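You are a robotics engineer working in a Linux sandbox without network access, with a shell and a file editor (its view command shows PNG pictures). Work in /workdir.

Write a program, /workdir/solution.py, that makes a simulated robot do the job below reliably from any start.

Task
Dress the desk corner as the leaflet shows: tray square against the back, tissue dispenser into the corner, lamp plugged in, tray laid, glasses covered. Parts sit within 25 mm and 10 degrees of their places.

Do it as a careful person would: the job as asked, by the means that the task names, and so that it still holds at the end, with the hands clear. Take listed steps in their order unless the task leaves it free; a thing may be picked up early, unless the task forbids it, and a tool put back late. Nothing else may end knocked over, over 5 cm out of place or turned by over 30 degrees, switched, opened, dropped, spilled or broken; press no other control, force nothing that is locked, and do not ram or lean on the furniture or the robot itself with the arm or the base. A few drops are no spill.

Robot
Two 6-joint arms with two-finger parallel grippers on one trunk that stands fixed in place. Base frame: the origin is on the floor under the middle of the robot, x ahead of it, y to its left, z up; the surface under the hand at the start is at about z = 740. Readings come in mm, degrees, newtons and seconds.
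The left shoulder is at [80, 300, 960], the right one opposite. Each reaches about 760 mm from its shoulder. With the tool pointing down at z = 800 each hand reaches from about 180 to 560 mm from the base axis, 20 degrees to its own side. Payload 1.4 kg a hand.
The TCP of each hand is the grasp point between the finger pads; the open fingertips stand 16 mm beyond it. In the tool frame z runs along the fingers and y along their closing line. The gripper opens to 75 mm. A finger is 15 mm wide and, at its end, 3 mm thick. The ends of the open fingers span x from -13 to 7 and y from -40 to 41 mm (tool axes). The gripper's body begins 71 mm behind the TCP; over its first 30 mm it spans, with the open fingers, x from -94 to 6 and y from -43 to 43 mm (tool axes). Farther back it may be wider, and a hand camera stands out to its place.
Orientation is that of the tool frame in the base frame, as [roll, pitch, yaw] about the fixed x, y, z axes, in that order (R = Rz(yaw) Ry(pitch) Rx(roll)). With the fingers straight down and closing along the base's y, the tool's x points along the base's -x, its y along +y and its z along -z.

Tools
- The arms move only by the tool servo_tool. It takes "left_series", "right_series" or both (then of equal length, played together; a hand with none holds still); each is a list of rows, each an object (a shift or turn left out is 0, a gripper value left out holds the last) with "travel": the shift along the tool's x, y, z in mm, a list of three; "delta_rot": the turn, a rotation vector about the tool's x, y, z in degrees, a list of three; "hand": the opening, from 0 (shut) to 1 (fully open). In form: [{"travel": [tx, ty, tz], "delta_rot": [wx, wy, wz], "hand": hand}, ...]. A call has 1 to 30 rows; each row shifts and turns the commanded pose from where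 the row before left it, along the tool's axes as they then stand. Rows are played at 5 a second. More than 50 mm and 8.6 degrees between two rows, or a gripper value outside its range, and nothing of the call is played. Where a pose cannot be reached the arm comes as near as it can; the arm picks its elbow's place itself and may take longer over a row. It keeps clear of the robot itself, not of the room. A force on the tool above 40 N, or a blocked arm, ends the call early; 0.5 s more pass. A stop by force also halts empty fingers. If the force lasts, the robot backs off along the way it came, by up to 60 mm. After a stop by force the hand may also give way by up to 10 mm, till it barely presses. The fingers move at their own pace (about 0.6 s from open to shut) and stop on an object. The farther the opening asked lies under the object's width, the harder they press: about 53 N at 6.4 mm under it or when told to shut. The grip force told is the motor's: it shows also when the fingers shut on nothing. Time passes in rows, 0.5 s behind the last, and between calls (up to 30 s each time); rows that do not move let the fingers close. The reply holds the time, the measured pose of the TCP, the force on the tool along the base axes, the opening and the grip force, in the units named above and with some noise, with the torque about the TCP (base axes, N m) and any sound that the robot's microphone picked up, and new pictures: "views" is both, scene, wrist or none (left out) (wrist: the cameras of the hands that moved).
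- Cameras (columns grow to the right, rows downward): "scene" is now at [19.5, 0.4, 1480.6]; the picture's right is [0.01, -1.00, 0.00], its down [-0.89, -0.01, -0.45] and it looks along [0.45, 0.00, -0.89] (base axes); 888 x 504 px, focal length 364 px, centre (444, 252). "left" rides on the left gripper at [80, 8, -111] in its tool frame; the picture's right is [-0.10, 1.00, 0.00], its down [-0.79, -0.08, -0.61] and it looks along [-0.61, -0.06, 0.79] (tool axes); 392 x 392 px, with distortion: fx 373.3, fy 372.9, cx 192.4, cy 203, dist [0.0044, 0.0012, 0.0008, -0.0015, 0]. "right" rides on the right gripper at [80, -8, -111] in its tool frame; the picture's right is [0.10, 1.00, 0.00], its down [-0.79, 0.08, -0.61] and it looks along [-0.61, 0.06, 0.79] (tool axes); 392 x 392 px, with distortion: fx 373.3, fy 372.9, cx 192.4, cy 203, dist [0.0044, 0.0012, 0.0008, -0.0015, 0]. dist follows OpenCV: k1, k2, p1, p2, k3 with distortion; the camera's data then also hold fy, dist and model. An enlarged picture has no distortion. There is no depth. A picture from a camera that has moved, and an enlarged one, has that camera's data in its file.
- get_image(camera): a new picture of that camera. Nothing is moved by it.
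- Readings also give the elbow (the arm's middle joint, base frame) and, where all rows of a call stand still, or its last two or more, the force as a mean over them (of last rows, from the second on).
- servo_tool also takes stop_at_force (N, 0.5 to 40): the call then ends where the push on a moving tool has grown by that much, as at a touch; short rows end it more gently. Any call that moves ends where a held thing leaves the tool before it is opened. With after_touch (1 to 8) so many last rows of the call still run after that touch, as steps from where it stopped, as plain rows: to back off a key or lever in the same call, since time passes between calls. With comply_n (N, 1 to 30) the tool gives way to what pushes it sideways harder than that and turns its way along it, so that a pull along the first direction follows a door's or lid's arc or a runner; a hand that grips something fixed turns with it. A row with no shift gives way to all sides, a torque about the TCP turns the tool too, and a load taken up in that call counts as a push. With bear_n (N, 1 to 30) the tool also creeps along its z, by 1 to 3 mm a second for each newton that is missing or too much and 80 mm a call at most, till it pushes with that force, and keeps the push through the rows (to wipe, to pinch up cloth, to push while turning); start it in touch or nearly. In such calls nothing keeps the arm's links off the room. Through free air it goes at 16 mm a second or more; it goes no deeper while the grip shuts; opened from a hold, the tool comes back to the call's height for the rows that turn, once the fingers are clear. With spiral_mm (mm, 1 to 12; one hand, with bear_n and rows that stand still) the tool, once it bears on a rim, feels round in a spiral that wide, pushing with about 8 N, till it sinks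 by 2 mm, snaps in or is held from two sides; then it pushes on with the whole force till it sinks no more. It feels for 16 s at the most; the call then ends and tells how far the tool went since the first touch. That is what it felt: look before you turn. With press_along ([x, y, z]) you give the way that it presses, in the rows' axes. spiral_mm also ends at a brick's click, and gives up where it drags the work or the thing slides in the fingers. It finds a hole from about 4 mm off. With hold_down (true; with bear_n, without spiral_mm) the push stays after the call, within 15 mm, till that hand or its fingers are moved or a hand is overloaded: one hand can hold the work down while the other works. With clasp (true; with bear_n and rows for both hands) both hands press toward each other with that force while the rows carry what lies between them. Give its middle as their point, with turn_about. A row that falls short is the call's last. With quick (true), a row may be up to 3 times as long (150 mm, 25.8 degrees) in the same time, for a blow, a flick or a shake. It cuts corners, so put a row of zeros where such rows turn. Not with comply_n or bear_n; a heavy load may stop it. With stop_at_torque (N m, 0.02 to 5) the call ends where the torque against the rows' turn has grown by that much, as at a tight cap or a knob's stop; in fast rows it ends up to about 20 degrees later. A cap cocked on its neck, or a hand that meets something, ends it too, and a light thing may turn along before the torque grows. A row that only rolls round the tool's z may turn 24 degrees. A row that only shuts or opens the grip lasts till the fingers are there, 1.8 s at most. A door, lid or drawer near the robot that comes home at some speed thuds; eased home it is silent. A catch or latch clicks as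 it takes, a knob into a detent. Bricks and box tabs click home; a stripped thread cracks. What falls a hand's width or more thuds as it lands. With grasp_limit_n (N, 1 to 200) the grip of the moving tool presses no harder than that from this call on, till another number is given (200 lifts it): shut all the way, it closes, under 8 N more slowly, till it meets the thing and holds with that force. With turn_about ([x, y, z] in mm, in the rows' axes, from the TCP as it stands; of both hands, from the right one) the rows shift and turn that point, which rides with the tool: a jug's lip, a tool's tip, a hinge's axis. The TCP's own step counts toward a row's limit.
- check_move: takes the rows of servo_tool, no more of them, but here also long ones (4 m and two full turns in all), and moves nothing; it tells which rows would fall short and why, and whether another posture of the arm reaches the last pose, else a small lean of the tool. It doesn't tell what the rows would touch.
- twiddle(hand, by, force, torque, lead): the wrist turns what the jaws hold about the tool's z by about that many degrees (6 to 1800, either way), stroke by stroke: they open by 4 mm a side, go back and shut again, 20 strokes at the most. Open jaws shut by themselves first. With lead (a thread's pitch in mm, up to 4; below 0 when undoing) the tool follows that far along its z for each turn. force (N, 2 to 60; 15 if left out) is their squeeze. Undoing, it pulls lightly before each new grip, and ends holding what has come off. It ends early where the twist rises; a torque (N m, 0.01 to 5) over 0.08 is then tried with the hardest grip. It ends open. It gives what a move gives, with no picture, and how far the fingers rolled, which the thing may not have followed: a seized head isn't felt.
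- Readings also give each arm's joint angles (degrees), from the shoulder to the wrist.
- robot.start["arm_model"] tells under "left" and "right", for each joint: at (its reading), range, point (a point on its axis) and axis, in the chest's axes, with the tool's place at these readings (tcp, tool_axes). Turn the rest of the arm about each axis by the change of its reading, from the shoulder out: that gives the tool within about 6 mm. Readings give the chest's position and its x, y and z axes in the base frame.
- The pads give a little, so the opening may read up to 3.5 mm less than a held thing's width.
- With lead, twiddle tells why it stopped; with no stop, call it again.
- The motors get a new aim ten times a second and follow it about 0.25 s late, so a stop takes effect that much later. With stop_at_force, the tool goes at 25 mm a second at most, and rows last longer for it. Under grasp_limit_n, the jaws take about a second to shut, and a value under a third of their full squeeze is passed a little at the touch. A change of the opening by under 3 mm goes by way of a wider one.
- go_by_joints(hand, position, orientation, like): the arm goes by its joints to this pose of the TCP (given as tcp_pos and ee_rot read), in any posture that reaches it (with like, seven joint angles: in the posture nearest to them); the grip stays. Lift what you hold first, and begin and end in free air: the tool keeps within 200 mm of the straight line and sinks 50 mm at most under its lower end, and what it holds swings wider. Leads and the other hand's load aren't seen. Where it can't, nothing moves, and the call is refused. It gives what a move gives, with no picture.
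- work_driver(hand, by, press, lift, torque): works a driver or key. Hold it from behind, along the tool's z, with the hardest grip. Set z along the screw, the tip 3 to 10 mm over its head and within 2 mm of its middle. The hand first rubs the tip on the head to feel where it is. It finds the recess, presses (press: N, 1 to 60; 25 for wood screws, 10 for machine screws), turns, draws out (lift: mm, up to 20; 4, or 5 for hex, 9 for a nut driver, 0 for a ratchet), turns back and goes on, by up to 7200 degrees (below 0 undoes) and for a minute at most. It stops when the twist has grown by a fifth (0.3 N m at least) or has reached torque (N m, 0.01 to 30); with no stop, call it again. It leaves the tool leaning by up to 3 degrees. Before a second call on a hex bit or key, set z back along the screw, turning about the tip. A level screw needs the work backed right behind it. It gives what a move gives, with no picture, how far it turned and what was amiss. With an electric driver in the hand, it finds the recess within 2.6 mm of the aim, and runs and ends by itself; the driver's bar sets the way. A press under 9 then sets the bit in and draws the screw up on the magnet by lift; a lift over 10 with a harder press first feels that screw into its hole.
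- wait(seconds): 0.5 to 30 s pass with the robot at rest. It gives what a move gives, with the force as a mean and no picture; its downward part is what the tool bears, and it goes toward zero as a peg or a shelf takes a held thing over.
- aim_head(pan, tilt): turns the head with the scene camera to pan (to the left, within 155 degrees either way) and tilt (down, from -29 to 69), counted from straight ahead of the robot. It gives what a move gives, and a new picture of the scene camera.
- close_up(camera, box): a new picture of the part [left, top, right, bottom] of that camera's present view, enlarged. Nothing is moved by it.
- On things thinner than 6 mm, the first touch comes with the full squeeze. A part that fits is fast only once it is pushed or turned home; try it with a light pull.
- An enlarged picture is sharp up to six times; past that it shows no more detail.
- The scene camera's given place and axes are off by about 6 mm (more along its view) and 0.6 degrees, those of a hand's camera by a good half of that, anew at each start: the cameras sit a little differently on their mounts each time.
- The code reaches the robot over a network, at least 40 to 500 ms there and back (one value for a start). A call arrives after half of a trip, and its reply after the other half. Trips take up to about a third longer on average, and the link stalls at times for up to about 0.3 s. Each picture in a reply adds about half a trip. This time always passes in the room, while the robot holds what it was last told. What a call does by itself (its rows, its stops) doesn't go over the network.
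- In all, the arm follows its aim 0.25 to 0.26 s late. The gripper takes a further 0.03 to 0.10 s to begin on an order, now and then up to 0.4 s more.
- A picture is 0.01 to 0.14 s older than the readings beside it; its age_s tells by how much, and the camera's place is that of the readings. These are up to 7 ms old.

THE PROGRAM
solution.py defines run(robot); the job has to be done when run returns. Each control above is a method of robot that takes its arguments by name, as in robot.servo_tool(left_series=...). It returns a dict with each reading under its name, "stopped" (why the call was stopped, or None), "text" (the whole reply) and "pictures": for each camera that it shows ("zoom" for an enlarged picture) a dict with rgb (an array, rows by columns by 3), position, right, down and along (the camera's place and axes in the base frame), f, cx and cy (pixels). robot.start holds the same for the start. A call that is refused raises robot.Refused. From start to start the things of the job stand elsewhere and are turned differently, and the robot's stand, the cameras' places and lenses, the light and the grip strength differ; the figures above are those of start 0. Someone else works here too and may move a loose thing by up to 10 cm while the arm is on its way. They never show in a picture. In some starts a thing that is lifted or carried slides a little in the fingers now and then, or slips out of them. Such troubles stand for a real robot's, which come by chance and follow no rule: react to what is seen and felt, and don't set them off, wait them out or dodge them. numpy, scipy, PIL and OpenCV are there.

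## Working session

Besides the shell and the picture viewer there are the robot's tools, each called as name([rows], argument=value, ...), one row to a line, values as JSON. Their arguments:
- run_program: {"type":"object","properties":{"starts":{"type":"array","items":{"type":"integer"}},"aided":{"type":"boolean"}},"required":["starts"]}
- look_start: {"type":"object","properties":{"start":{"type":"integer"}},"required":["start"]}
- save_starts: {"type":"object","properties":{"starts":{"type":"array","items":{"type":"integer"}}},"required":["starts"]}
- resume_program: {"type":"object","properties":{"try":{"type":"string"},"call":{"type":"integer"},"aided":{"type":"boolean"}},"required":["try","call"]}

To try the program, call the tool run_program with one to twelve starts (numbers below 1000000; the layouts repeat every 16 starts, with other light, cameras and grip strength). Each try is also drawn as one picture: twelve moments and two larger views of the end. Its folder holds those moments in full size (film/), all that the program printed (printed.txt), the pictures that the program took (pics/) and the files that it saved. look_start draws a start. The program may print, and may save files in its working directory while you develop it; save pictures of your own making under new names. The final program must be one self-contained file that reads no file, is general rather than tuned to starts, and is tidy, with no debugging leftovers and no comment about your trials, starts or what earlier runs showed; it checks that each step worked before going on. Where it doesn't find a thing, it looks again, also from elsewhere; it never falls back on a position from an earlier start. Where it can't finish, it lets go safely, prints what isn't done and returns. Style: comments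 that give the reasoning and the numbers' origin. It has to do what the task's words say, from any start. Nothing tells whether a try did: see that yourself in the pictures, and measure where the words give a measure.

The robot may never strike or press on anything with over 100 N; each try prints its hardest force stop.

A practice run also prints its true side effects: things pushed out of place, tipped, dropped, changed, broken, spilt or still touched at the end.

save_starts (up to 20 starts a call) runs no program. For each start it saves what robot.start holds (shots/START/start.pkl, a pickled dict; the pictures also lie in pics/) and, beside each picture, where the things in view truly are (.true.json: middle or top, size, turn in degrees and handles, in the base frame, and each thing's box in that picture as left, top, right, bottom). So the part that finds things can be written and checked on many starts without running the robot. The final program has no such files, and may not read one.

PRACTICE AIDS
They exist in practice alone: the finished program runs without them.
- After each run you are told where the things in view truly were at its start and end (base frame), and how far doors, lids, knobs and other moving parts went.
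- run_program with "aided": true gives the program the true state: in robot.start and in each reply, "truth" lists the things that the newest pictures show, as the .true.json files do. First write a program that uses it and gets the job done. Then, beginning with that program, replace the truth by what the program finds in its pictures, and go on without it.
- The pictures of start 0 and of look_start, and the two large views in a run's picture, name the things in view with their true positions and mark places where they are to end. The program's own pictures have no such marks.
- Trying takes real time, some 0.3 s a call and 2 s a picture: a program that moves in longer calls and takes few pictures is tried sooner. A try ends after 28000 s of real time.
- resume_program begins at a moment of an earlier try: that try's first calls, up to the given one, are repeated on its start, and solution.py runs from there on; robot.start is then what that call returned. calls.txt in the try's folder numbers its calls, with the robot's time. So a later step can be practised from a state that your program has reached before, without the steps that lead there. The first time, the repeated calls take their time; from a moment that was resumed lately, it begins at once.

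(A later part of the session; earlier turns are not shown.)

```bash
cd /workdir; cat src/a_geometry.py src/b_vision.py
```

```text
"""Dress the desk corner: tray, tissue dispenser, lamp, bottles, remote, tumblers, covers.

The scene camera finds every thing by its colours and fits its outline.  The hand cameras
measure how far each hand truly is from where it is read, and how a thing lies in the fingers.
Grasps and paths are planned against a model of the desk, and each step is checked by a new look.

Lengths are mm, angles radians, poses 4x4 matrices in the base frame.
"""
import math
from collections import Counter

import cv2
import numpy as np
from scipy.spatial import ConvexHull
from scipy.spatial.transform import Rotation

# ---------------------------------------------------------------------------
# Geometry
# ---------------------------------------------------------------------------
DEG = math.pi / 180
UP = np.array([0.0, 0.0, 1.0])
FAR = 40.0  # gaps wider than this count alike


class Trouble(Exception):
    """A step did not go as planned; the desk has to be looked at anew."""


def turn(axis, angle):
    """Turn about axis 0, 1 or 2; an array of angles gives an array of poses."""
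    c, s = np.cos(angle), np.sin(angle)
    i, j = (axis + 1) % 3, (axis + 2) % 3
    T = np.tile(np.eye(4), np.shape(angle) + (1, 1))
    T[..., i, i], T[..., i, j], T[..., j, i], T[..., j, j] = c, -s, s, c
    return T


def shift(x=0.0, y=0.0, z=0.0):
    p = np.stack(np.broadcast_arrays(x, y, z), -1)
    T = np.tile(np.eye(4), p.shape[:-1] + (1, 1))
    T[..., :3, 3] = p
    return T


def standing(x, y, z, yaw):
    return shift(x, y, z) @ turn(2, yaw)


def twist(v):
    """Pose from three shifts and a rotation vector."""
    v = np.array(v, float)
    T = shift(v[..., 0], v[..., 1], v[..., 2])
    T[..., :3, :3] = Rotation.from_rotvec(v[..., 3:].reshape(-1, 3)).as_matrix().reshape(v.shape[:-1] + (3, 3))
    return T


def twist_of(T):
    return np.concatenate([T[..., :3, 3], Rotation.from_matrix(T[..., :3, :3]).as_rotvec()], -1)


def inv(T):
    return np.linalg.inv(T)


def apply(T, points):
    """Points (n, 3) or one point, carried by one pose or by each of many."""
    points = np.asarray(points, float)
    origin = T[..., None, :3, 3] if points.ndim > 1 else T[..., :3, 3]
    return points @ np.swapaxes(T[..., :3, :3], -1, -2) + origin


def between(A, B, count):
    """Poses along the straight way from A to B."""
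    return A @ twist(np.linspace(0, 1, count)[:, None] * twist_of(inv(A) @ B))


def yaw_of(T):
    return np.arctan2(T[..., 1, 0], T[..., 0, 0])


def tilt_of(T):
    return math.acos(np.clip(T[2, 2], -1, 1))


def wrap(angle, period=2 * math.pi):
    return (angle + period / 2) % period - period / 2


def norm(v):
    return np.linalg.norm(v, axis=-1)


def unit(v):
    return v / np.maximum(norm(v), 1e-9)[..., None]


def grid(*axes):
    """All combinations of the values, one a row."""
    return np.stack(np.meshgrid(*axes, indexing="ij"), -1).reshape(-1, len(axes)).astype(float)


def hand_pose(x, y, z, heading, lean, cant=0.0):
    """Fingers down, then leaned so that they point along the heading, and canted to its left."""
    return standing(x, y, z, heading) @ turn(0, cant) @ turn(1, math.pi - lean)


def heading_of(T):
    return math.atan2(-T[0, 1], T[1, 1])


class Hull:
    """A convex body that blocks the sight, as the half spaces  normal . p <= offset."""

    def __init__(self, normals, offsets):
        self.normals, self.offsets = normals, offsets

    @staticmethod
    def around(points):
        planes = np.unique(ConvexHull(points).equations.round(5), axis=0)
        return Hull(planes[:, :3], -planes[:, 3])

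    def at(self, T):
        normals = self.normals @ T[:3, :3].T
        return Hull(normals, self.offsets + normals @ T[:3, 3])

    def hides(self, eye, points, grow=0.0):
        """Whether the sight lines from the eye to the points pass through the body."""
        room = (self.offsets + grow - self.normals @ eye)[:, None]
        rate = self.normals @ (points - eye).T
        t = room / np.where(np.abs(rate) < 1e-9, 1e-9, rate)
        return np.where(rate < 0, t, 0).max(0) < np.where(rate >= 0, t, 1).min(0, initial=1)


class Solid:
    """A prism over a rectangle with rounded corners; a full radius makes it a cylinder."""

    def __init__(self, hx, hy, z0, z1, radius=0.0, T=np.eye(4)):
        self.shape, self.T, self.back = (hx, hy, z0, z1, radius), T, inv(T)
        corners = apply(T, grid((-hx, hx), (-hy, hy), (z0, z1)))
        self.low, self.high = corners.min(0), corners.max(0)
        a = np.arange(12) * 30 * DEG if radius > 5 else np.arange(4) * 90 * DEG
        c, s = np.cos(a), np.sin(a)
        sides = np.abs(c) * (hx - radius) + np.abs(s) * (hy - radius) + radius
        self.hull = Hull(np.vstack([np.c_[c, s, 0 * a], UP, -UP]), np.r_[sides, z1, -z0]).at(T)

    def at(self, T):
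        return Solid(*self.shape, T @ self.T)

    def distance(self, points):
        """Distance of points from the surface; negative inside."""
        def beyond(a, b):
            return np.hypot(np.maximum(a, 0), np.maximum(b, 0)) + np.minimum(np.maximum(a, b), 0)

        hx, hy, z0, z1, radius = self.shape
        x, y, z = np.moveaxis(apply(self.back, points), -1, 0)
        aside = beyond(np.abs(x) - hx + radius, np.abs(y) - hy + radius) - radius
        return beyond(aside, np.maximum(z0 - z, z - z1))

    def skin(self):
        """Points round its sides, close enough that no board or rim fits between them."""
        hx, hy, z0, z1, radius = self.shape
        rim = rounded(hx, hy, radius, 0, ANY, 18)[:, :3]
        return apply(self.T, np.vstack([rim + z * UP for z in np.linspace(z0, z1, int((z1 - z0) / 50) + 2)]))


def box(x0, x1, y0, y1, z0, z1, radius=0.0):
    return Solid((x1 - x0) / 2, (y1 - y0) / 2, z0, z1, radius, shift((x0 + x1) / 2, (y0 + y1) / 2))


def cylinder(radius, z0, z1):
    return Solid(radius, radius, z0, z1, radius)


def gaps(solids, centres, radii):
    """For each set of balls (centres: set, ball, xyz) the least gap to any of the solids."""
    flat = centres.reshape(-1, 3)
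    reach = FAR + np.max(radii)
    best = np.full(len(flat), reach)
    low, high = flat.min(0, initial=np.inf) - reach, flat.max(0, initial=-np.inf) + reach
    for solid in solids:
        if (solid.low < high).all() and (solid.high > low).all():
            near = np.flatnonzero(((flat > solid.low - reach) & (flat < solid.high + reach)).all(1))
            best[near] = np.minimum(best[near], solid.distance(flat[near]))
    return np.minimum((best.reshape(centres.shape[:2]) - radii).min(1), FAR)


# ---------------------------------------------------------------------------
# Pictures
# ---------------------------------------------------------------------------
# Colours are log ratios to the desk's wood, which takes out the light and the colour cast: ranges
# of brightness, warmth (red over blue) and greenness, set about midway between the materials.
BLACK, PALE, YELLOW, BLUE, GLASS, RED, WOOD = range(7)
COLOUR_RANGES = np.array([[(-9, -0.42), (-0.45, -0.12), (-0.2, 0.2)],
                          [(0.22, 9), (-0.40, -0.02), (-0.1, 0.1)],
                          [(0.0, 9), (0.05, 0.45), (0.02, 0.3)],
                          [(-9, 9), (-9, -0.60), (-0.3, 0.3)],
                          [(-0.35, 0.35), (-0.40, -0.12), (-0.04, 0.12)],
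                          [(-9, 9), (0.25, 9), (-9, -0.12)],
                          [(-0.6, 0.3), (-0.10, 0.10), (-0.06, 0.06)]], np.float32)
COLOUR_SOFTNESS = np.array([0.1, 0.04, 0.025], np.float32)

# What is expected across an edge, going from outside to inside: weights on
# (brightness, warmth) whose sum has to rise there.  ANY takes every step; MILKY is glass, which
# is cooler than the wood and brighter than the tray.
ANY, BRIGHT, DARK, COOL, WARM, MILKY = range(6)
STEP_OF = np.array([[0, 0], [1, 0], [-1, 0], [0, -1], [0, 1], [0.5, -1]], np.float32)


class View:
    """A picture as a pinhole camera at pose T (x right, y down, z ahead)."""

    def __init__(self, picture):
        rgb = np.ascontiguousarray(picture["rgb"])
        # The given centre counts from the picture's edge, not from the first pixel's middle.
        self.f, self.centre = picture["f"], np.array([picture["cx"], picture["cy"]]) - 0.5
        if "dist" in picture:
            K = np.array([[self.f, 0, self.centre[0]], [0, self.f, self.centre[1]], [0, 0, 1]])
            lens = K.copy()
            lens[1, 1] = picture.get("fy", self.f)
            maps = cv2.initUndistortRectifyMap(lens, np.asarray(picture["dist"], float), None, K,
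                                               rgb.shape[1::-1], cv2.CV_32FC1)
            rgb = cv2.remap(rgb, *maps, cv2.INTER_LINEAR, borderMode=cv2.BORDER_REPLICATE)
        self.rgb, self.size = rgb, np.array(rgb.shape[1::-1])
        self.T = shift(*picture["position"])
        axes = np.array([picture[k] for k in ("right", "down", "along")]).T
        self.T[:3, :3] = Rotation.from_matrix(axes).as_matrix()
        self.screens = []  # hulls in the camera's own frame, such as the fingers
        self.doubt = np.zeros(6)  # how far a search may take the camera to be off
        # The offset of 25 grey levels keeps the grain of dark parts from counting as colour.
        smooth = cv2.GaussianBlur(rgb.astype(np.float32), (0, 0), 0.8) + 25
        mix = np.array([[1 / 3, 1 / 3, 1 / 3], [1, 0, -1], [-0.5, 1, -0.5]], np.float32)
        self.shade = cv2.GaussianBlur(cv2.transform(np.log(smooth), mix), (0, 0), 0.7)
        grey = cv2.transform(smooth, mix[:1])
        # Edges are sought in the root of the brightness, where the grain is about even.
        self.relief = np.dstack([2 * np.sqrt(grey / np.median(grey[::4, ::4])), 2 * self.shade[..., 1]])
        self.wood, self.colour_maps = None, {}

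    @property
    def eye(self):
        return self.T[:3, 3]

    def local(self, points):
        return (np.asarray(points, float) - self.eye) @ self.T[:3, :3]

    def project(self, points):
        p = self.local(points)
        return self.centre + self.f * p[..., :2] / np.maximum(p[..., 2:], 1.0)

    def sees(self, points, hulls=()):
        """Which points are in the picture and not behind a hull."""
        (u, v), (width, height) = self.project(points).T, self.size
        seen = (u > 2) & (u < width - 3) & (v > 2) & (v < height - 3) & (self.local(points)[:, 2] > 30)
        for hull in list(hulls) + [screen.at(self.T) for screen in self.screens]:
            seen[seen] = ~hull.hides(self.eye, points[seen])
        return seen

    def colour(self, colour):
        """For each pixel, from -1 to 1, whether it has that colour."""
        if colour not in self.colour_maps:
            inside = [np.minimum(shade - low, high - shade) / soft for shade, (low, high), soft in
                      zip(cv2.split(self.shade), COLOUR_RANGES[colour] + self.wood[:, None], COLOUR_SOFTNESS)]
            self.colour_maps[colour] = np.clip(np.minimum.reduce(inside), -1, 1)
        return self.colour_maps[colour]


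def sample(image, pixels, border=cv2.BORDER_REPLICATE):
    flat = np.asarray(pixels, np.float32).reshape(-1, 2)
    rows = np.resize(flat, (len(flat) // 4096 + 1, min(len(flat) + 1, 4096), 2))  # remap limits each side
    values = cv2.remap(image, rows, None, cv2.INTER_LINEAR, borderMode=border)
    return values.reshape((-1,) + image.shape[2:])[:len(flat)].reshape(pixels.shape[:-1] + image.shape[2:])


def spots(points, colour, weight):
    """Colour samples (place, colour, weight); a negative weight stands for 'not this colour'."""
    points = np.atleast_2d(points)[:, :3]
    return np.c_[points, np.full(len(points), colour), np.full(len(points), weight / len(points))]


def colour_scores(view, samples, poses):
    """For each pose, the weighted sum of how well the samples' colours match."""
    rows = (inv(view.T) @ poses)[:, :3].transpose(1, 0, 2).astype(np.float32, order="C")
    score = np.zeros(len(poses))
    for colour in np.unique(samples[:, 3]).astype(int):
        group = samples[samples[:, 3] == colour].astype(np.float32)
        x, y, z = rows @ np.c_[group[:, :3], np.ones(len(group), np.float32)].T
        scale = view.f / np.maximum(z, 1)
        pixels = np.stack([x * scale + float(view.centre[0]), y * scale + float(view.centre[1])], -1)
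        score += sample(view.colour(colour), pixels, cv2.BORDER_CONSTANT) @ group[:, 4]
    return score


# ---------------------------------------------------------------------------
# Outlines, and fitting them to a picture
# ---------------------------------------------------------------------------
def edges(points, along, inward, kind):
    """Edge samples, one row each: place, direction, the way to the inside, expected step."""
    return np.hstack([points, np.broadcast_to(along, points.shape), np.broadcast_to(inward, points.shape),
                      np.full((len(points), 1), kind)])


def placed(T, E):
    R = T[:3, :3].T
    return np.hstack([apply(T, E[:, :3]), E[:, 3:6] @ R, E[:, 6:9] @ R, E[:, 9:]])


def line(a, b, inward, kind, count):
    a, b = np.asarray(a, float), np.asarray(b, float)
    t = (np.arange(count)[:, None] + 0.5) / count
    return edges(a + t * (b - a), unit(b - a), inward, kind)


def ring(r, z, kind, count=32, start=0.0, span=2 * math.pi, ry=None):
    a = start + (np.arange(count) + 0.5) * span / count
    c, s, zero, ry = np.cos(a), np.sin(a), np.zeros(count), r if ry is None else ry
    return edges(np.c_[r * c, ry * s, zero + z], unit(np.c_[-r * s, ry * c, zero]), -np.c_[c, s, zero], kind)


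def rounded(hx, hy, radius, z, kind, spacing):
    """A level rectangle with rounded corners."""
    parts = []
    for k in range(4):
        a, b = (hx, hy) if k % 2 == 0 else (hy, hx)
        side = line((a, radius - b, z), (a, b - radius, z), (-1, 0, 0), kind, math.ceil(2 * (b - radius) / spacing))
        bend = ring(radius, z, kind, int(1.6 * radius / spacing) + 1, 0, math.pi / 2)[:None if radius else 0]
        parts.append(placed(turn(2, k * math.pi / 2), np.vstack([side, placed(shift(a - radius, b - radius), bend)])))
    return np.vstack(parts)


def flanks(r0, z0, r1, z1, eye, kind, count):
    """The two outline edges of an upright cone as the eye sees them."""
    slope = (r1 - r0) / (z1 - z0)
    half = math.acos(np.clip((r0 + slope * (eye[2] - z0)) / max(norm(eye[:2]), 1), -1, 1))
    parts = []
    for a in (math.atan2(eye[1], eye[0]) + half, math.atan2(eye[1], eye[0]) - half):
        c, s = math.cos(a), math.sin(a)
        parts.append(line((r0 * c, r0 * s, z0), (r1 * c, r1 * s, z1), (-c, -s, 0), kind, count))
    return np.vstack(parts)


def arc(r, z, eye, kind, near=True, count=12, span=140 * DEG):
    """The part of a level circle on the eye's side, or on the far side."""
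    return ring(r, z, kind, count, math.atan2(eye[1], eye[0]) - span / 2 + (0 if near else math.pi), span)


def block(low, high, radius, eye, kind, spacing):
    """The outline of a box with rounded edges as the eye sees it."""
    low, high = np.asarray(low, float), np.asarray(high, float)
    parts = [np.zeros((0, 10))]
    for axis, si, sj in grid(range(3), (-1, 1), (-1, 1)).astype(int):
        i, j = (axis + 1) % 3, (axis + 2) % 3
        core, out = np.zeros(3), np.zeros(3)
        core[i] = high[i] - radius if si > 0 else low[i] + radius
        core[j] = high[j] - radius if sj > 0 else low[j] + radius
        di, dj = si * (eye[i] - core[i]) - radius, sj * (eye[j] - core[j]) - radius
        if (di > 0) != (dj > 0):  # one of the two faces is turned to the eye, the other away
            out[i], out[j] = si * abs(dj), sj * abs(di)
            a, b = core + radius * unit(out), core + radius * unit(out)
            a[axis], b[axis] = low[axis] + radius + 1, high[axis] - radius - 1
            parts.append(line(a, b, -unit(out), kind, int((high[axis] - low[axis]) / spacing) + 2))
    return np.vstack(parts)


def in_picture(view, E):
    """Pixels of edge samples, and their normals there, pointing inward."""
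    pixels = view.project(E[:, :3])
    along = unit(view.project(E[:, :3] + E[:, 3:6]) - pixels)
    normal = np.c_[-along[:, 1], along[:, 0]]
    side = ((view.project(E[:, :3] + E[:, 6:9]) - pixels) * normal).sum(1)
    return pixels, normal * np.where(side < 0, -1, 1)[:, None]


def strength(steps, kinds):
    """How strongly steps in (brightness, warmth) speak for edges of these kinds."""
    size = norm(steps)
    return np.where(kinds == ANY, size, np.clip(2 * (steps * STEP_OF[kinds]).sum(-1), 0, size))


def seek_edges(view, pixels, normal, kinds, reach):
    """Offset along each normal of the best step within reach (pixels), and its clarity from 0 to 1."""
    t = np.arange(-math.ceil(reach) - 2, math.ceil(reach) + 3)
    along = np.c_[normal[:, 1], -normal[:, 0]]
    across = pixels[:, None] + t[:, None] * normal[:, None]
    profile = np.mean([sample(view.relief, across + k * along[:, None]) for k in (-3, -1.5, 0, 1.5, 3)], axis=0)
    power = strength(profile[:, 2:] - profile[:, :-2], kinds[:, None])
    before, here, after, t = power[:, :-2], power[:, 1:-1], power[:, 2:], t[2:-2]
    # Among clear steps the nearest should win rather than the hardest, hence the root.
    merit = np.where((here >= before) & (here > after), np.sqrt(here), 0) * np.exp(-0.7 * (t / reach) ** 2)
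    n, k = np.arange(len(pixels)), merit.argmax(1)
    before, here, after = before[n, k], here[n, k], after[n, k]
    offset = t[k] + np.clip(0.5 * (before - after) / np.minimum(before - 2 * here + after, -1e-6), -0.5, 0.5)
    return offset, np.where(merit[n, k] > 0, np.clip((here - 0.02) / 0.06, 0, 1), 0)  # grain alone gives 0.02


class Guess:
    """An uncertain pose: base @ twist(root @ u), where u is expected to be about 1 in size.

    For a body, outline(eye) gives its edges and hulls are what may hide them.  A fit leaves u,
    its covariance, the number of edge samples in sight and the share of them that agreed.
    """

    def __init__(self, base, root, outline=None, hulls=()):
        self.base, self.root = base, np.diag(root) if np.ndim(root) == 1 else root
        self.outline, self.hulls = outline, hulls
        self.u, self.covariance, self.seen, self.share = np.zeros(6), np.eye(6), 0, 0.0

    @property
    def T(self):
        return self.base @ twist(self.root @ self.u)

    def edges_in(self, view):
        T = self.T
        E = placed(T, self.outline(apply(inv(T), view.eye)))
        return E[view.sees(E[:, :3], self.hulls)]

    def rates(self, points, gradients):
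        """How a measure with these gradients at these points changes with u."""
        T = self.T
        along = gradients @ T[:3, :3]
        return np.c_[along, np.cross(apply(inv(T), points), along)] @ self.root


def fit_outlines(view, carrier, mount, bodies, reaches):
    """Adjust the camera's carrier and the bodies till the outlines lie on the picture's edges.

    reaches are the search ranges of the rounds, in pixels.  Returns the samples that agreed.
    """
    guesses = [carrier] + bodies
    for reach in reaches:
        view.T = carrier.T @ mount
        parts = [body.edges_in(view) for body in bodies]
        owner = np.repeat(np.arange(len(bodies)), [len(part) for part in parts])
        E = np.vstack(parts)
        pixels, normal = in_picture(view, E)
        miss, clarity = seek_edges(view, pixels, normal, E[:, 9].astype(int), reach)
        p = view.local(E[:, :3])
        gradients = (np.c_[normal, -(normal * p[:, :2]).sum(1) / p[:, 2]] * view.f / p[:, 2:]) @ view.T[:3, :3].T
        J = np.hstack([-carrier.rates(E[:, :3], gradients)]
                      + [body.rates(E[:, :3], gradients) * (owner == k)[:, None] for k, body in enumerate(bodies)])
        u = np.concatenate([guess.u for guess in guesses])
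        step = np.zeros(len(u))
        for scale in np.maximum(reach * np.array([1, 0.6, 0.4, 0.3]), 0.8):  # ever stricter with stray edges
            weight = clarity / (1 + ((miss - J @ step) / scale) ** 2) ** 2 / max(1.0, reach / 3) ** 2
            covariance = inv(J.T @ (J * weight[:, None]) + np.eye(len(u)))
            step = covariance @ (J.T @ (weight * miss) - u)
        agreed = clarity * (np.abs(miss - J @ step) < 1.5)
        for k, guess in enumerate(guesses):
            own, mine = slice(6 * k, 6 * k + 6), agreed[owner == k - 1] if k else agreed
            guess.u, guess.covariance = u[own] + step[own], covariance[own, own]
            guess.seen, guess.share = len(mine), mine.sum() / max(len(mine), 1)
    view.T = carrier.T @ mount
    return agreed.sum()


def rough_aims(view, E, span, count):
    """The best few turns of the camera, within span about each axis, that bring edges near E."""
    start, found = view.T, []
    offsets = grid(*[np.arange(-view.f * span, view.f * span, 3.0)] * 2)
    for roll in np.arange(-span, span + 1e-6, 1.5 * DEG):
        view.T = start @ turn(2, roll)
        pixels, normal = in_picture(view, E)
        trial = pixels + offsets[:, None]
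        steps = sample(view.relief, trial + 2.5 * normal) - sample(view.relief, trial - 2.5 * normal)
        score = np.minimum(strength(steps, E[:, 9].astype(int)), 0.3).mean(1)
        du, dv = offsets[score.argmax()] / view.f
        found.append((score.max(), view.T @ twist([0, 0, 0, dv, -du, 0])))
    view.T = start
    return [T for _, T in sorted(found, key=lambda item: -item[0])[:count]]
```

```bash
cd /workdir; cat src/c_things.py src/d_kinematics.py
```

```text
# ---------------------------------------------------------------------------
# The things.  Sizes were measured in calibrated close-ups; each frame stands on the thing's foot.
# ---------------------------------------------------------------------------
DESK_Z = 740.0
DESK_AREA = (-370, 350, -660, 778)  # x and y ranges of the desk top, from the foot of the socket
ROBOT_BODY = box(-300, 162, -430, 430, 600, 860)
HEAD = np.array([20.0, 0, 1480])  # about where the head camera is
OPEN = 75.0
PINCH = np.array([1.0, 0, 8])  # the middle of the fingers' ends, in the tool frame
LEANS = (-24, -12, 0, 12, 24, 36, 46)  # beyond this the hand camera comes down to the fingertips' height


def disc(r, z):
    return np.vstack([ring(r, z, ANY, 8), ring(r / 2, z, ANY, 4)])


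class Grasp:
    """A way to hold a thing: the tool's pose in the thing's frame, and what the fingers do."""

    def __init__(self, point, heading, lean, size, opening, penalty=0.0, final=True, cant=0, skew=0):
        T = hand_pose(*point, heading * DEG, lean * DEG, cant * DEG) @ shift(*-PINCH)
        tips = apply(T, [(x, y, z) for x, z in ((6.5, 15.5), (-12, 8)) for y in (-opening / 2, opening / 2)])
        self.T = shift(0, 0, max(2.5 - tips[:, 2].min(), 0)) @ T  # the fingertips stay off the desk
        # Jaws that come at the thing askew swing it round the grip as they shut.
        self.skew, self.swing = skew, shift(*point) @ turn(2, skew * DEG) @ inv(shift(*point))
        self.size, self.opening = size, opening  # the opening that it holds at, and that it comes with
        self.penalty, self.final = penalty + (lean / 60) ** 2, final  # final: fit for the last move

    def fits(self, width):
        return -6 < width - self.size < 4  # the pads give by up to 3.5 mm


class Thing:
    """Something on the desk: how it looks, its bulk, and where it is believed to be."""

    period = 2 * math.pi  # the turn after which it looks the same; 0 if it is round
    step, yaws = 4, [0]  # the spacing of the places that a search tries, and the turns
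    variants = (0,)  # turns that the colours can hardly tell apart
    anchors = PALE, [(0, 0, 0)]  # a telling colour and points of one height that have it, to narrow the search
    allowance = 25  # mm that it may be off its place
    squeeze, weight, lifted = 30, 1.0, True  # the grip's force and its weight in newtons; whether it is carried
    # How far it may shift and turn in a grip: ahead, along the closing line, up; then about these.
    play = (3, 0.5, 3, 0.5 * DEG, 4 * DEG, 0.7 * DEG)
    slips = grid((0, 6, 12, 19), range(-27, 28, 9))  # tried where that doesn't fit: mm sunk, degrees swung

    def __init__(self):
        self.T, self.doubt, self.homes = None, 0.0, []  # homes: the poses in which it may belong
        self.lost_at, self.snapped = None, False  # snapped: it was heard to snap into its place
        self.skin = np.vstack([solid.skin() for solid in self.solids])

    def lose(self):
        self.lost_at, self.T = self.T[:3, 3], None

    def solids_at(self, T):
        return [solid.at(T) for solid in self.solids]

    def hulls(self):
        return [solid.hull.at(self.T) for solid in self.solids]

    def guess(self, T, doubt, hulls):
        """It stands flat, so only its place and, unless it is round, its turn are in doubt."""
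        reach = norm(self.skin[:, :2]).max()
        return Guess(T, [doubt, doubt, 0.2, 0, 0, doubt / reach if self.period else 0], self.outline, hulls)


class Corner(Thing):
    """The back board and the side board; the origin is on the desk under the socket."""

    name, anchors = "desk corner", (PALE, [(-9.5, 0, 84.5)])
    variants = (0, -4 * DEG, 4 * DEG, -8 * DEG, 8 * DEG)
    FACE = shift(-9.5, 0, 84.5) @ turn(1, -90 * DEG)  # on the socket's face, z out of it
    solids = [box(0, 20, -210, 410, 0, 165.4), box(-140, 20, 390, 410, 0, 165.4), box(-9.5, 0, -41.5, 41.5, 43, 126)]
    samples = np.vstack([spots(apply(FACE, ring(20, 0, ANY, 12)[:, :3]), PALE, 1),
                         spots(apply(FACE, ring(34, 0, ANY, 12)[:, :3]), BLACK, 1),
                         spots(grid([0], (-60, 60), (60, 83, 106)), WOOD, 1)])

    def outline(self, eye):
        h = 165.4
        holes = [placed(shift(12), ring(3.7, 0, DARK, 10))] + [placed(shift(-8, y), ring(2.9, 0, DARK, 10))
                                                               for y in (-9.5, 9.5)]
        E = np.vstack([line((0, -210, h), (0, 390, h), (1, 0, 0), BRIGHT, 40),
                       line((0, -210, 0), (0, 390, 0), (0, 0, 1), DARK, 20),
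                       line((0, -210, 0), (0, -210, h), (0, 1, 0), DARK, 14),
                       line((-140, 390, h), (0, 390, h), (0, 1, 0), BRIGHT, 12),
                       line((-140, 390, 0), (0, 390, 0), (0, 1, 0), DARK, 6),
                       placed(self.FACE, np.vstack([ring(25.6, 0, BRIGHT)] + holes)),
                       block((-9.5, -41.1, 43.4), (0, 41.1, 125.6), 1, eye, DARK, norm(eye) / 60)])
        hidden = [solid.hull.hides(eye, E[:, :3], -2) for solid in self.solids]
        return E[~np.any(hidden, axis=0)]


class Leaflet(Thing):
    """An A3 sheet that leans back on a stand."""

    name, anchors = "leaflet", (PALE, [(-96, -190, 20)])
    step, yaws = 7, np.arange(-30, 31, 2) * DEG  # it faces the reader
    FACE = shift(-24, 0, 138) @ turn(1, -58.6 * DEG)
    solids = [Solid(160, 210, -8, 0, T=FACE), box(-20, 97, -210, 210, 0, 135)]
    samples = np.vstack([spots(apply(FACE, rounded(140, 202, 0, 0, ANY, 40)[:, :3]), PALE, 1),
                         spots(grid([-115], range(-200, 201, 40), [0]), WOOD, 0.7),  # the wall behind is pale too
                         spots(apply(FACE, grid((-140, -115), (-224, 224), [0])), PALE, -0.3)])

    def outline(self, eye):
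        return placed(self.FACE, rounded(148.5, 210, 0, 0, BRIGHT, 15))


class Tray(Thing):
    name, period, anchors = "tray", math.pi, (BLACK, [(0, 0, 3)])
    step, yaws = 8, np.arange(0, 180, 4) * DEG
    FLOOR = 4.0
    bulk = Solid(133.5, 164, 0, 18, 24)
    solids = ([box(x - 7, x + 7, -156, 156, 0, 18, 6) for x in (-126.5, 126.5)]
              + [box(-126, 126, y - 7, y + 7, 0, 18, 6) for y in (-157, 157)])
    # Too large to lift by one rim, it is slid by it.  From a rim's middle it slews least.
    # The grip is high, on the lip: lower down, the sloping wall would cant the hand.
    squeeze, lifted, play = 25, False, (3, 1, 0.3, 0, 0, 3 * DEG)
    DRAG = 1.3  # its friction on the desk, in newtons
    grasps = [Grasp(apply(turn(2, side * 90 * DEG), ((129, 159.5)[side % 2], along, 16.5)), side * 90 + heading, lean,
                    11.5, 36, (along / 90) ** 2)
              for side in range(4) for along in (0, -45, 45, -90, 90) for heading in (-90, 90) for lean in LEANS[:-1]]
    samples = np.vstack([spots(rounded(124, 155, 20, 15, ANY, 45), BLACK, 1),
                         spots(rounded(146, 177, 30, 17, ANY, 45), BLACK, -1)])

    def hulls(self):
        return [Solid(125, 156, 0, 1, 24).hull.at(self.T)] + super().hulls()

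    def outline(self, eye):
        E = rounded(130, 160.5, 20.5, 14.5, DARK, 12)  # the middle of its round lip
        out = unit(np.cross(E[:, 3:6], eye - E[:, :3]))
        E[:, :3] -= 3.5 * out * np.sign((out * E[:, 6:9]).sum(1))[:, None]
        return E


class Dispenser(Thing):
    name, period, anchors = "tissue dispenser", math.pi, (PALE, [(0, 0, 58)])
    step, yaws = 6, np.arange(0, 180, 5) * DEG
    solids = [Solid(114, 54, 0, 58, 3)]
    # Too wide for the jaws, it is held by spreading the fingertips in its slot, above the tissues.
    squeeze, weight, play = 200, 2.0, (3, 1, 2, 1 * DEG, 3 * DEG, 2 * DEG)
    grasps = [Grasp((0, 0, 57.5), heading, lean, 25.6, 0) for heading in (0, 180) for lean in LEANS[:-1]]
    samples = np.vstack([spots(rounded(106, 46, 0, 58, ANY, 25), PALE, 1),
                         spots(rounded(126, 66, 0, 58, ANY, 25), PALE, -0.6)])

    def outline(self, eye):
        return np.vstack([block((-114, -54, 0), (114, 54, 58), 3.6, eye, BRIGHT, 10), ring(65.5, 58, DARK, ry=18.3)])


class Lamp(Thing):
    """Upright, the pins along x."""

    name, anchors = "lamp", (PALE, [(0, 0, 62)])
    step, yaws = 3, np.arange(0, 360, 15) * DEG
    variants = (0, -15 * DEG, 15 * DEG)
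    solids = [Solid(14, 21, 0, 62, 4), box(-27, -14, -15, 15, 23, 55, 6), box(14, 30, -12, 12, 20, 46)]
    PINS, TIPS = 16.0, np.array([30.0, 0, 30])  # the pins' length, and the point amid their tips
    # Held in line with its pins, so that plugging doesn't twist it in the fingers.
    squeeze, weight, play = 200, 0.5, (2, 0.5, 3, 0.5 * DEG, 0.7 * DEG, 0.5 * DEG)
    slips = grid((0, 6, 12, 19), [0])  # held at its middle it has no cause to swing, nor would that show from behind
    grasps = ([Grasp((0, 0, 42), heading, lean, 42, 62, final=False) for heading in (0, 180) for lean in LEANS[:-1]]
              + [Grasp((0, 0, 32), 0, lean, 42, 62) for lean in (46, 52)])
    LEVEL = Grasp((0, 0, 33), 0, 72, 42, 62)  # for the last push; on the desk there is no room for it
    samples = np.vstack([spots(grid((-8, 0, 8), (-15, 0, 15), [62]), PALE, 1),
                         spots(grid([-20], (-6, 0, 6), (36, 44)), YELLOW, 1),
                         spots(grid([24], (-14, 0, 14), [62]), PALE, -0.4),
                         spots(ring(52, 31, ANY, 10), PALE, -0.4)])

    def outline(self, eye):
        # The dome is half an ellipsoid: a ball's outline, squeezed.
        middle, half = np.array([-14, 0, 39]), np.array([13, 16.7, 16.7])
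        toward = unit((eye - middle) / half)
        ball = ring(1, 1 / norm((eye - middle) / half), ANY, 32)
        side = unit(np.cross(toward, (1, 0, 0.01)))
        axes = np.array([side, np.cross(toward, side), toward]) * half
        dome = edges(middle + ball[:, :3] @ axes, unit(ball[:, 3:6] @ axes), unit(ball[:, 6:9] @ axes), ANY)
        parts = [dome[dome[:, 0] < -14.5]]
        for y, z, r in ((0, 43, 3.1), (-9.5, 23, 2.4), (9.5, 23, 2.4)):
            out = unit(np.cross((1, 0, 0), eye - (22, y, z)))
            parts += [line((17, y, z) + k * r * out, (28, y, z) + k * r * out, -k * out, ANY, 3) for k in (-1, 1)]
        E = np.vstack(parts + [block((-14, -21.25, -0.3), (14, 21.25, 62.4), 5, eye, ANY, 4)])
        return E[~np.any([solid.hull.hides(eye, E[:, :3], -3) for solid in self.solids[:2]], axis=0)]


class Bottle(Thing):
    name, period, anchors = "bottle", 0, (BLUE, [(0, 0, 130)])
    solids = [cylinder(25, 0, 102), cylinder(19, 102, 113), cylinder(14, 113, 137)]
    weight = 2.2
    grasps = ([Grasp((0, 0, 82), 0, lean, 49, OPEN) for lean in LEANS + (56,)]
              + [Grasp((0, 0, 128), 0, lean, 27.6, 55, 1.5) for lean in LEANS + (56,)])
    # Samples of round things have x toward the eye.
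    samples = np.vstack([spots(disc(10, 137), BLUE, 1), spots(ring(28, 132, ANY, 8), BLUE, -0.5),
                         spots(ring(24.7, 62, ANY, 5, -0.8, 1.6), PALE, 0.3),
                         spots(ring(24.7, 45, ANY, 5, -0.8, 1.6), BLUE, 0.3)])

    def outline(self, eye):
        return np.vstack([arc(13.8, 137, eye, COOL, False), arc(13.8, 122, eye, COOL), arc(22.5, 0, eye, MILKY),
                          flanks(13.8, 123, 13.8, 136, eye, COOL, 3), flanks(24.7, 10, 24.7, 80, eye, MILKY, 10),
                          arc(24.7, 75.5, eye, DARK), arc(24.7, 49.6, eye, BRIGHT), arc(24.7, 40.2, eye, COOL)])


class Remote(Thing):
    """Keys up, x toward the red power key."""

    name, anchors = "remote", (RED, [(77.2, 12, 19), (-36.7, 13.8, 19)])
    step, yaws = 2.5, np.arange(0, 360, 4) * DEG
    solids = [Solid(88, 21, 0, 19, 4)]
    # Narrow openings and grips near an end get it away from a board; a canted or skewed hand reaches farther.
    # At a skew of 30 degrees the open jaws still clear it by 7 mm.
    squeeze = 200
    grasps = ([Grasp((x, 0, 0), heading, lean, 42, opening, (x / 45) ** 2 + 12 / (opening - 44) + abs(cant) / 3,
                     cant=cant)
               for x in (0, -30, 30, -55, 55, -78, 78) for heading in (0, 180) for lean in LEANS
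               for opening, cant in ((62, 0), (52, 0), (48, 0), (48, -5), (48, 5))]
              + [Grasp((x, 0, 0), heading, lean, 42, OPEN, 5 + (x / 45) ** 2 + abs(cant) / 3, cant=cant, skew=skew)
                 for x in (0, -68, 68) for heading in (0, 180) for lean in LEANS[2:6]
                 for cant in (0, -10, 10) for skew in (-30, 30)])
    # Its keys still tell it where it lies black on the black tray.
    samples = np.vstack([spots(grid((-80, -60, -50, 0, 14, 27), (-13, 13), [18]), BLACK, 1),
                         spots(rounded(104, 40, 0, 10, ANY, 30), BLACK, -0.4), spots((14.4, 0, 19), BLACK, -0.5),
                         spots((77.2, 12, 19), RED, 0.5), spots((-36.7, 13.8, 19), RED, 0.3)])

    def outline(self, eye):
        keys = [placed(shift(x, y), rounded(hx, hy, 0, 19, kind, 4)) for x, y, hx, hy, kind in
                ((14.4, 0, 6.2, 5.8, BRIGHT), (77.2, 12, 4.3, 4.8, WARM), (-36.7, 13.8, 3.8, 3.8, WARM),
                 (-36.7, -4.4, 3.8, 3.8, WARM))]
        return np.vstack([block((-88, -21, 0), (88, 21, 18), 5, eye, DARK, 10)] + keys)


class Tumbler(Thing):
    name, period, anchors = "tumbler", 0, (GLASS, [(0, 0, 41)])
    solids = [cylinder(27, 41, 82), cylinder(25.2, 0, 41)]
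    squeeze = 15
    grasps = [Grasp((0, 0, 58), 0, lean, 52, OPEN) for lean in LEANS + (56,)]
    samples = np.vstack([spots(np.vstack([disc(18, z) for z in (2, 41, 80)]), GLASS, 1),
                         spots(grid([0], (-36, 36), (0, 27, 54, 82)), GLASS, -0.6),
                         spots(ring(33, 0, ANY, 4, -1, 2), GLASS, -0.3),
                         spots(ring(36, 82, ANY, 4, math.pi - 1, 2), GLASS, -0.3)])

    def outline(self, eye):
        return np.vstack([arc(26.9, 82, eye, MILKY, False, 16), arc(23.4, 0, eye, MILKY, True, 16),
                          flanks(23.4, 0, 26.9, 82, eye, MILKY, 12)])


class Cover(Thing):
    name, period, anchors = "cover", 0, (PALE, [(0, 0, 17)])
    solids = [cylinder(30.5, 0, 17)]
    SEAT = 66.5  # its foot's height over that of the glass that it covers
    squeeze, weight, allowance = 5, 0.0, 15  # it is only paper
    # With the hand leaning, the camera looks straight down and the cover hides the glass.
    grasps = [Grasp((0, 0, 0), 0, lean, 60, OPEN, (max(lean, 0) / 24) ** 2) for lean in LEANS]
    samples = np.vstack([spots(disc(26.5, 17), PALE, 1), spots(ring(42, 10, ANY, 12), PALE, -1)])

    def outline(self, eye):
        return np.vstack([ring(23.8, 17, DARK), arc(29.3, 17, eye, MILKY, False, 16), arc(30.3, 0, eye, MILKY, True, 16),
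                          flanks(30.3, 1, 30.3, 15, eye, MILKY, 3)])


# ---------------------------------------------------------------------------
# The arms' kinematics and bulk
# ---------------------------------------------------------------------------
# Joints here: shoulder yaw, shoulder, elbow, wrist pitch, wrist yaw, roll.  Link lengths and
# ranges are those of robot.start["arm_model"], with the zero where the arm points straight up.
SIDES = {"left": 1, "right": -1}
UPPER_ARM, FOREARM, WRIST, TOOL = 264.0, np.array([-60.0, 0, 245]), 73.8, np.array([44.0, 0, 166.5])
ELBOW_STRAIGHT = math.atan2(-FOREARM[0], FOREARM[2])
SPARE = 2 * DEG  # kept clear of each joint's true limit
JOINT_LOW = np.array([-148, -88, 14, -88, -88, -118]) * DEG
JOINT_HIGH = np.array([148, 118, 175, 88, 88, 118]) * DEG
JOINT_AXES = (2, 1, 1, 1, 0, 2)
STIFFNESS = np.array([80, 80, 80, 10, 10, 10])  # N m a radian: torque readings against command offsets
NO_LOAD = np.zeros(3), np.zeros(3)  # a load is a force in the base frame and its point in the tool frame


def link_frames(side, q):
    """Poses of the arm's foot, of its links and, last, of the tool."""
    q = np.moveaxis(np.asarray(q, float), -1, 0)
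    frames = [shift(60, 300 * SIDES[side], 960)]
    for axis, angle, link in zip(JOINT_AXES, q,
                                 ((20, 0, 0), (0, 0, UPPER_ARM), FOREARM, (0, 0, WRIST), (0, 0, 0), TOOL)):
        frames.append(frames[-1] @ turn(axis, angle) @ shift(*link))
    return frames


def tool_at(side, q):
    return link_frames(side, q)[-1]


def joints_for(side, T):
    """Joint angles for tool poses, and the least angle left to a limit (below 0: out of reach)."""
    wrist = apply(T, -TOOL) - (60, 300 * SIDES[side], 960)
    yaw = np.arctan2(wrist[..., 1], wrist[..., 0])
    R = turn(2, -yaw) @ T
    pitch = np.arctan2(R[..., 0, 2], R[..., 2, 2]) % (2 * math.pi)
    out = norm(wrist[..., :2]) - 20 - WRIST * np.sin(pitch)
    up = wrist[..., 2] - WRIST * np.cos(pitch)
    fore = norm(FOREARM)
    cosine = (out ** 2 + up ** 2 - UPPER_ARM ** 2 - fore ** 2) / (2 * UPPER_ARM * fore)
    bend = np.arccos(np.clip(cosine, -1, 1))
    shoulder = np.arctan2(out, up) - np.arctan2(fore * np.sin(bend), UPPER_ARM + fore * np.cos(bend))
    elbow = bend + ELBOW_STRAIGHT
    q = np.stack([yaw, shoulder, elbow, pitch - shoulder - elbow,
                  -np.arcsin(np.clip(R[..., 1, 2], -1, 1)), np.arctan2(R[..., 1, 0], R[..., 1, 1])], -1)
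    # The last 10 degrees of the elbow add only 2 mm of reach, less than the readings are off.
    stretch = 0.7 * (bend - 10 * DEG) - 4 * np.maximum(np.abs(cosine) - 1, 0)
    return q, np.minimum(np.minimum(q - JOINT_LOW, JOINT_HIGH - q).min(-1), stretch)


# Balls (x, y, z, radius) in the tool frame.  A finger's y counts from its pad; its wedge shape
# was measured in hand camera pictures, the gripper's body is as the robot's data give it.
FINGER_BALLS = np.array([(3, 1.5, 13, 3), (-3, 1.5, 11, 3), (-10, 1.5, 7, 3), (2, 3, 1, 4), (-14, 2, 0, 3),
                         (2, 4, -12, 4.5), (-12, 3, -12, 4), (-26, 2, -12, 3), (-1, 8, -28, 8), (-20, 5, -28, 6),
                         (-40, 3, -28, 4), (-4, 12, -48, 11), (-28, 10, -48, 11), (-55, 8, -50, 9),
                         (-8, 18, -66, 14), (-44, 18, -70, 14), (-80, 18, -70, 14)])
BODY_BALLS = np.array([(x, y, -88, 18) for x in (-78, -44, -10) for y in (-27, 0, 27)]
                      + [(-44, 0, z, 35) for z in (-120, -145, -170)]
                      + [(x, 0, -140, 12) for x in (5, 30, 55, 75)])
CAMERA_BALL = np.array([87, 8, -120, 20])
# Balls in the frames of the forearm (3) and of the wrist (4), whose motor stands out 95 mm ahead.
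LINK_BALLS = {3: np.array([(0, 0, z, 42) for z in range(0, -250, -50)]),
              4: np.vstack([(0, 0, 0, 42), (0, 0, -37, 42), grid((-55, -78), (-16, 16), (-20, 16), [18])])}
# What each arm has to avoid of the robot: its body, the head's pole and the other arm, parked.
PARKED_BULK = {sign: box(0, 125, 300 * sign - 65, 300 * sign + 65, 860, 1280, 45) for sign in SIDES.values()}
ROBOT_PARTS = {side: [ROBOT_BODY, box(-90, 30, -50, 50, 860, 1550, 40), PARKED_BULK[-sign]]
               for side, sign in SIDES.items()}
# What the servo keeps the hand out of, as check_move tells it: the body and the arm's own shoulder.
SERVO_GUARDS = {side: [ROBOT_BODY, cylinder(70, 860, 1040).at(shift(60, 300 * sign))] for side, sign in SIDES.items()}


def hand_balls(side, width):
    finger = FINGER_BALLS + (0, width / 2, 0, 0)
    return np.vstack([finger, finger * (1, -1, 1, 1), BODY_BALLS, CAMERA_BALL * (1, SIDES[side], 1, 1)])


def joint_torques(frames, force, point):
    """Torque (N m) about each joint of a force at a point."""
    return np.stack([(np.cross(point - frame[..., :3, 3], force) * frame[..., :3, axis]).sum(-1) / 1000
                     for frame, axis in zip(frames, JOINT_AXES)], -1)


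def load_torques(frames, load):
    return joint_torques(frames, load[0], apply(frames[6], load[1]))


def gravity_torques(frames):
    """Torque of the links' weight; each weight is an estimate, borne by so many joints."""
    at = [frame[..., :3, 3] for frame in frames]
    links = [(11.8, (at[1] + at[2]) / 2, 2), (9.8, (at[2] + at[3]) / 2, 3), (8.3, at[4], 4),
             (6.9, apply(frames[5], 70 * UP), 5)]
    return sum(joint_torques(frames, -weight * UP, point) * (np.arange(6) < count) for weight, point, count in links)


# The true hand is not where the motors say.  The gap is modelled as small shifts (axes 0 to 2) and
# turns (3 to 5) in the link frames: (frame, axis, typical size).  The last six terms stand for what
# the others miss; they hold only near the posture in which they were seen.  SAG and GIVE are the
# unread turn of each joint for one N m of the arm's weight and of a load.  All of these come from
# comparing readings with hand camera poses.
ERROR_TERMS = [(0, 0, 8.5), (0, 1, 3.5), (0, 2, 2), (0, 3, 0.3 * DEG), (0, 4, 1 * DEG), (0, 5, 0.45 * DEG),
               (1, 2, 0.4), (1, 3, 0.2 * DEG), (1, 4, 0.4 * DEG), (2, 2, 0.6), (2, 4, 0.3 * DEG), (2, 5, 0.4 * DEG),
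               (3, 4, 1.8 * DEG), (4, 0, 1.2), (4, 3, 1.3 * DEG), (5, 5, 2.4 * DEG),
               *[(6, axis, 0.9) for axis in range(3)], *[(6, axis, 0.25 * DEG) for axis in range(3, 6)]]
FOOT_TERMS = [1, 2, 6]  # the foot's x, y and turn among an arm's errors, of which the first scales the sag
FOOT_SIZES = np.array([ERROR_TERMS[k - 1][2] for k in FOOT_TERMS])
SAG = np.array([0.053, 0.053, 0.144, 0.32, 0.3, 0.3]) * DEG
GIVE = np.array([0.17, 0.056, 0.056, 0.05, 0.05, 0.05]) * DEG


def error_rates(side, q, load):
    """The tool's twist for one typical size of each error term, and the twist from the sag."""
    frames = link_frames(side, q)
    back = inv(frames[6])
    seen_from_tool = [back @ frame for frame in frames]

    def rate(frame, axis):
        way, origin = seen_from_tool[frame][..., :3, axis % 3], seen_from_tool[frame][..., :3, 3]
        return np.concatenate([way, 0 * way] if axis < 3 else [np.cross(origin, way), way], -1)

    give = SAG * gravity_torques(frames) + GIVE * load_torques(frames, load)
    sag = sum(rate(joint, 3 + axis) * give[..., joint, None] for joint, axis in enumerate(JOINT_AXES))
    return np.stack([0.2 * sag] + [size * rate(frame, axis) for frame, axis, size in ERROR_TERMS], -1), sag
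```

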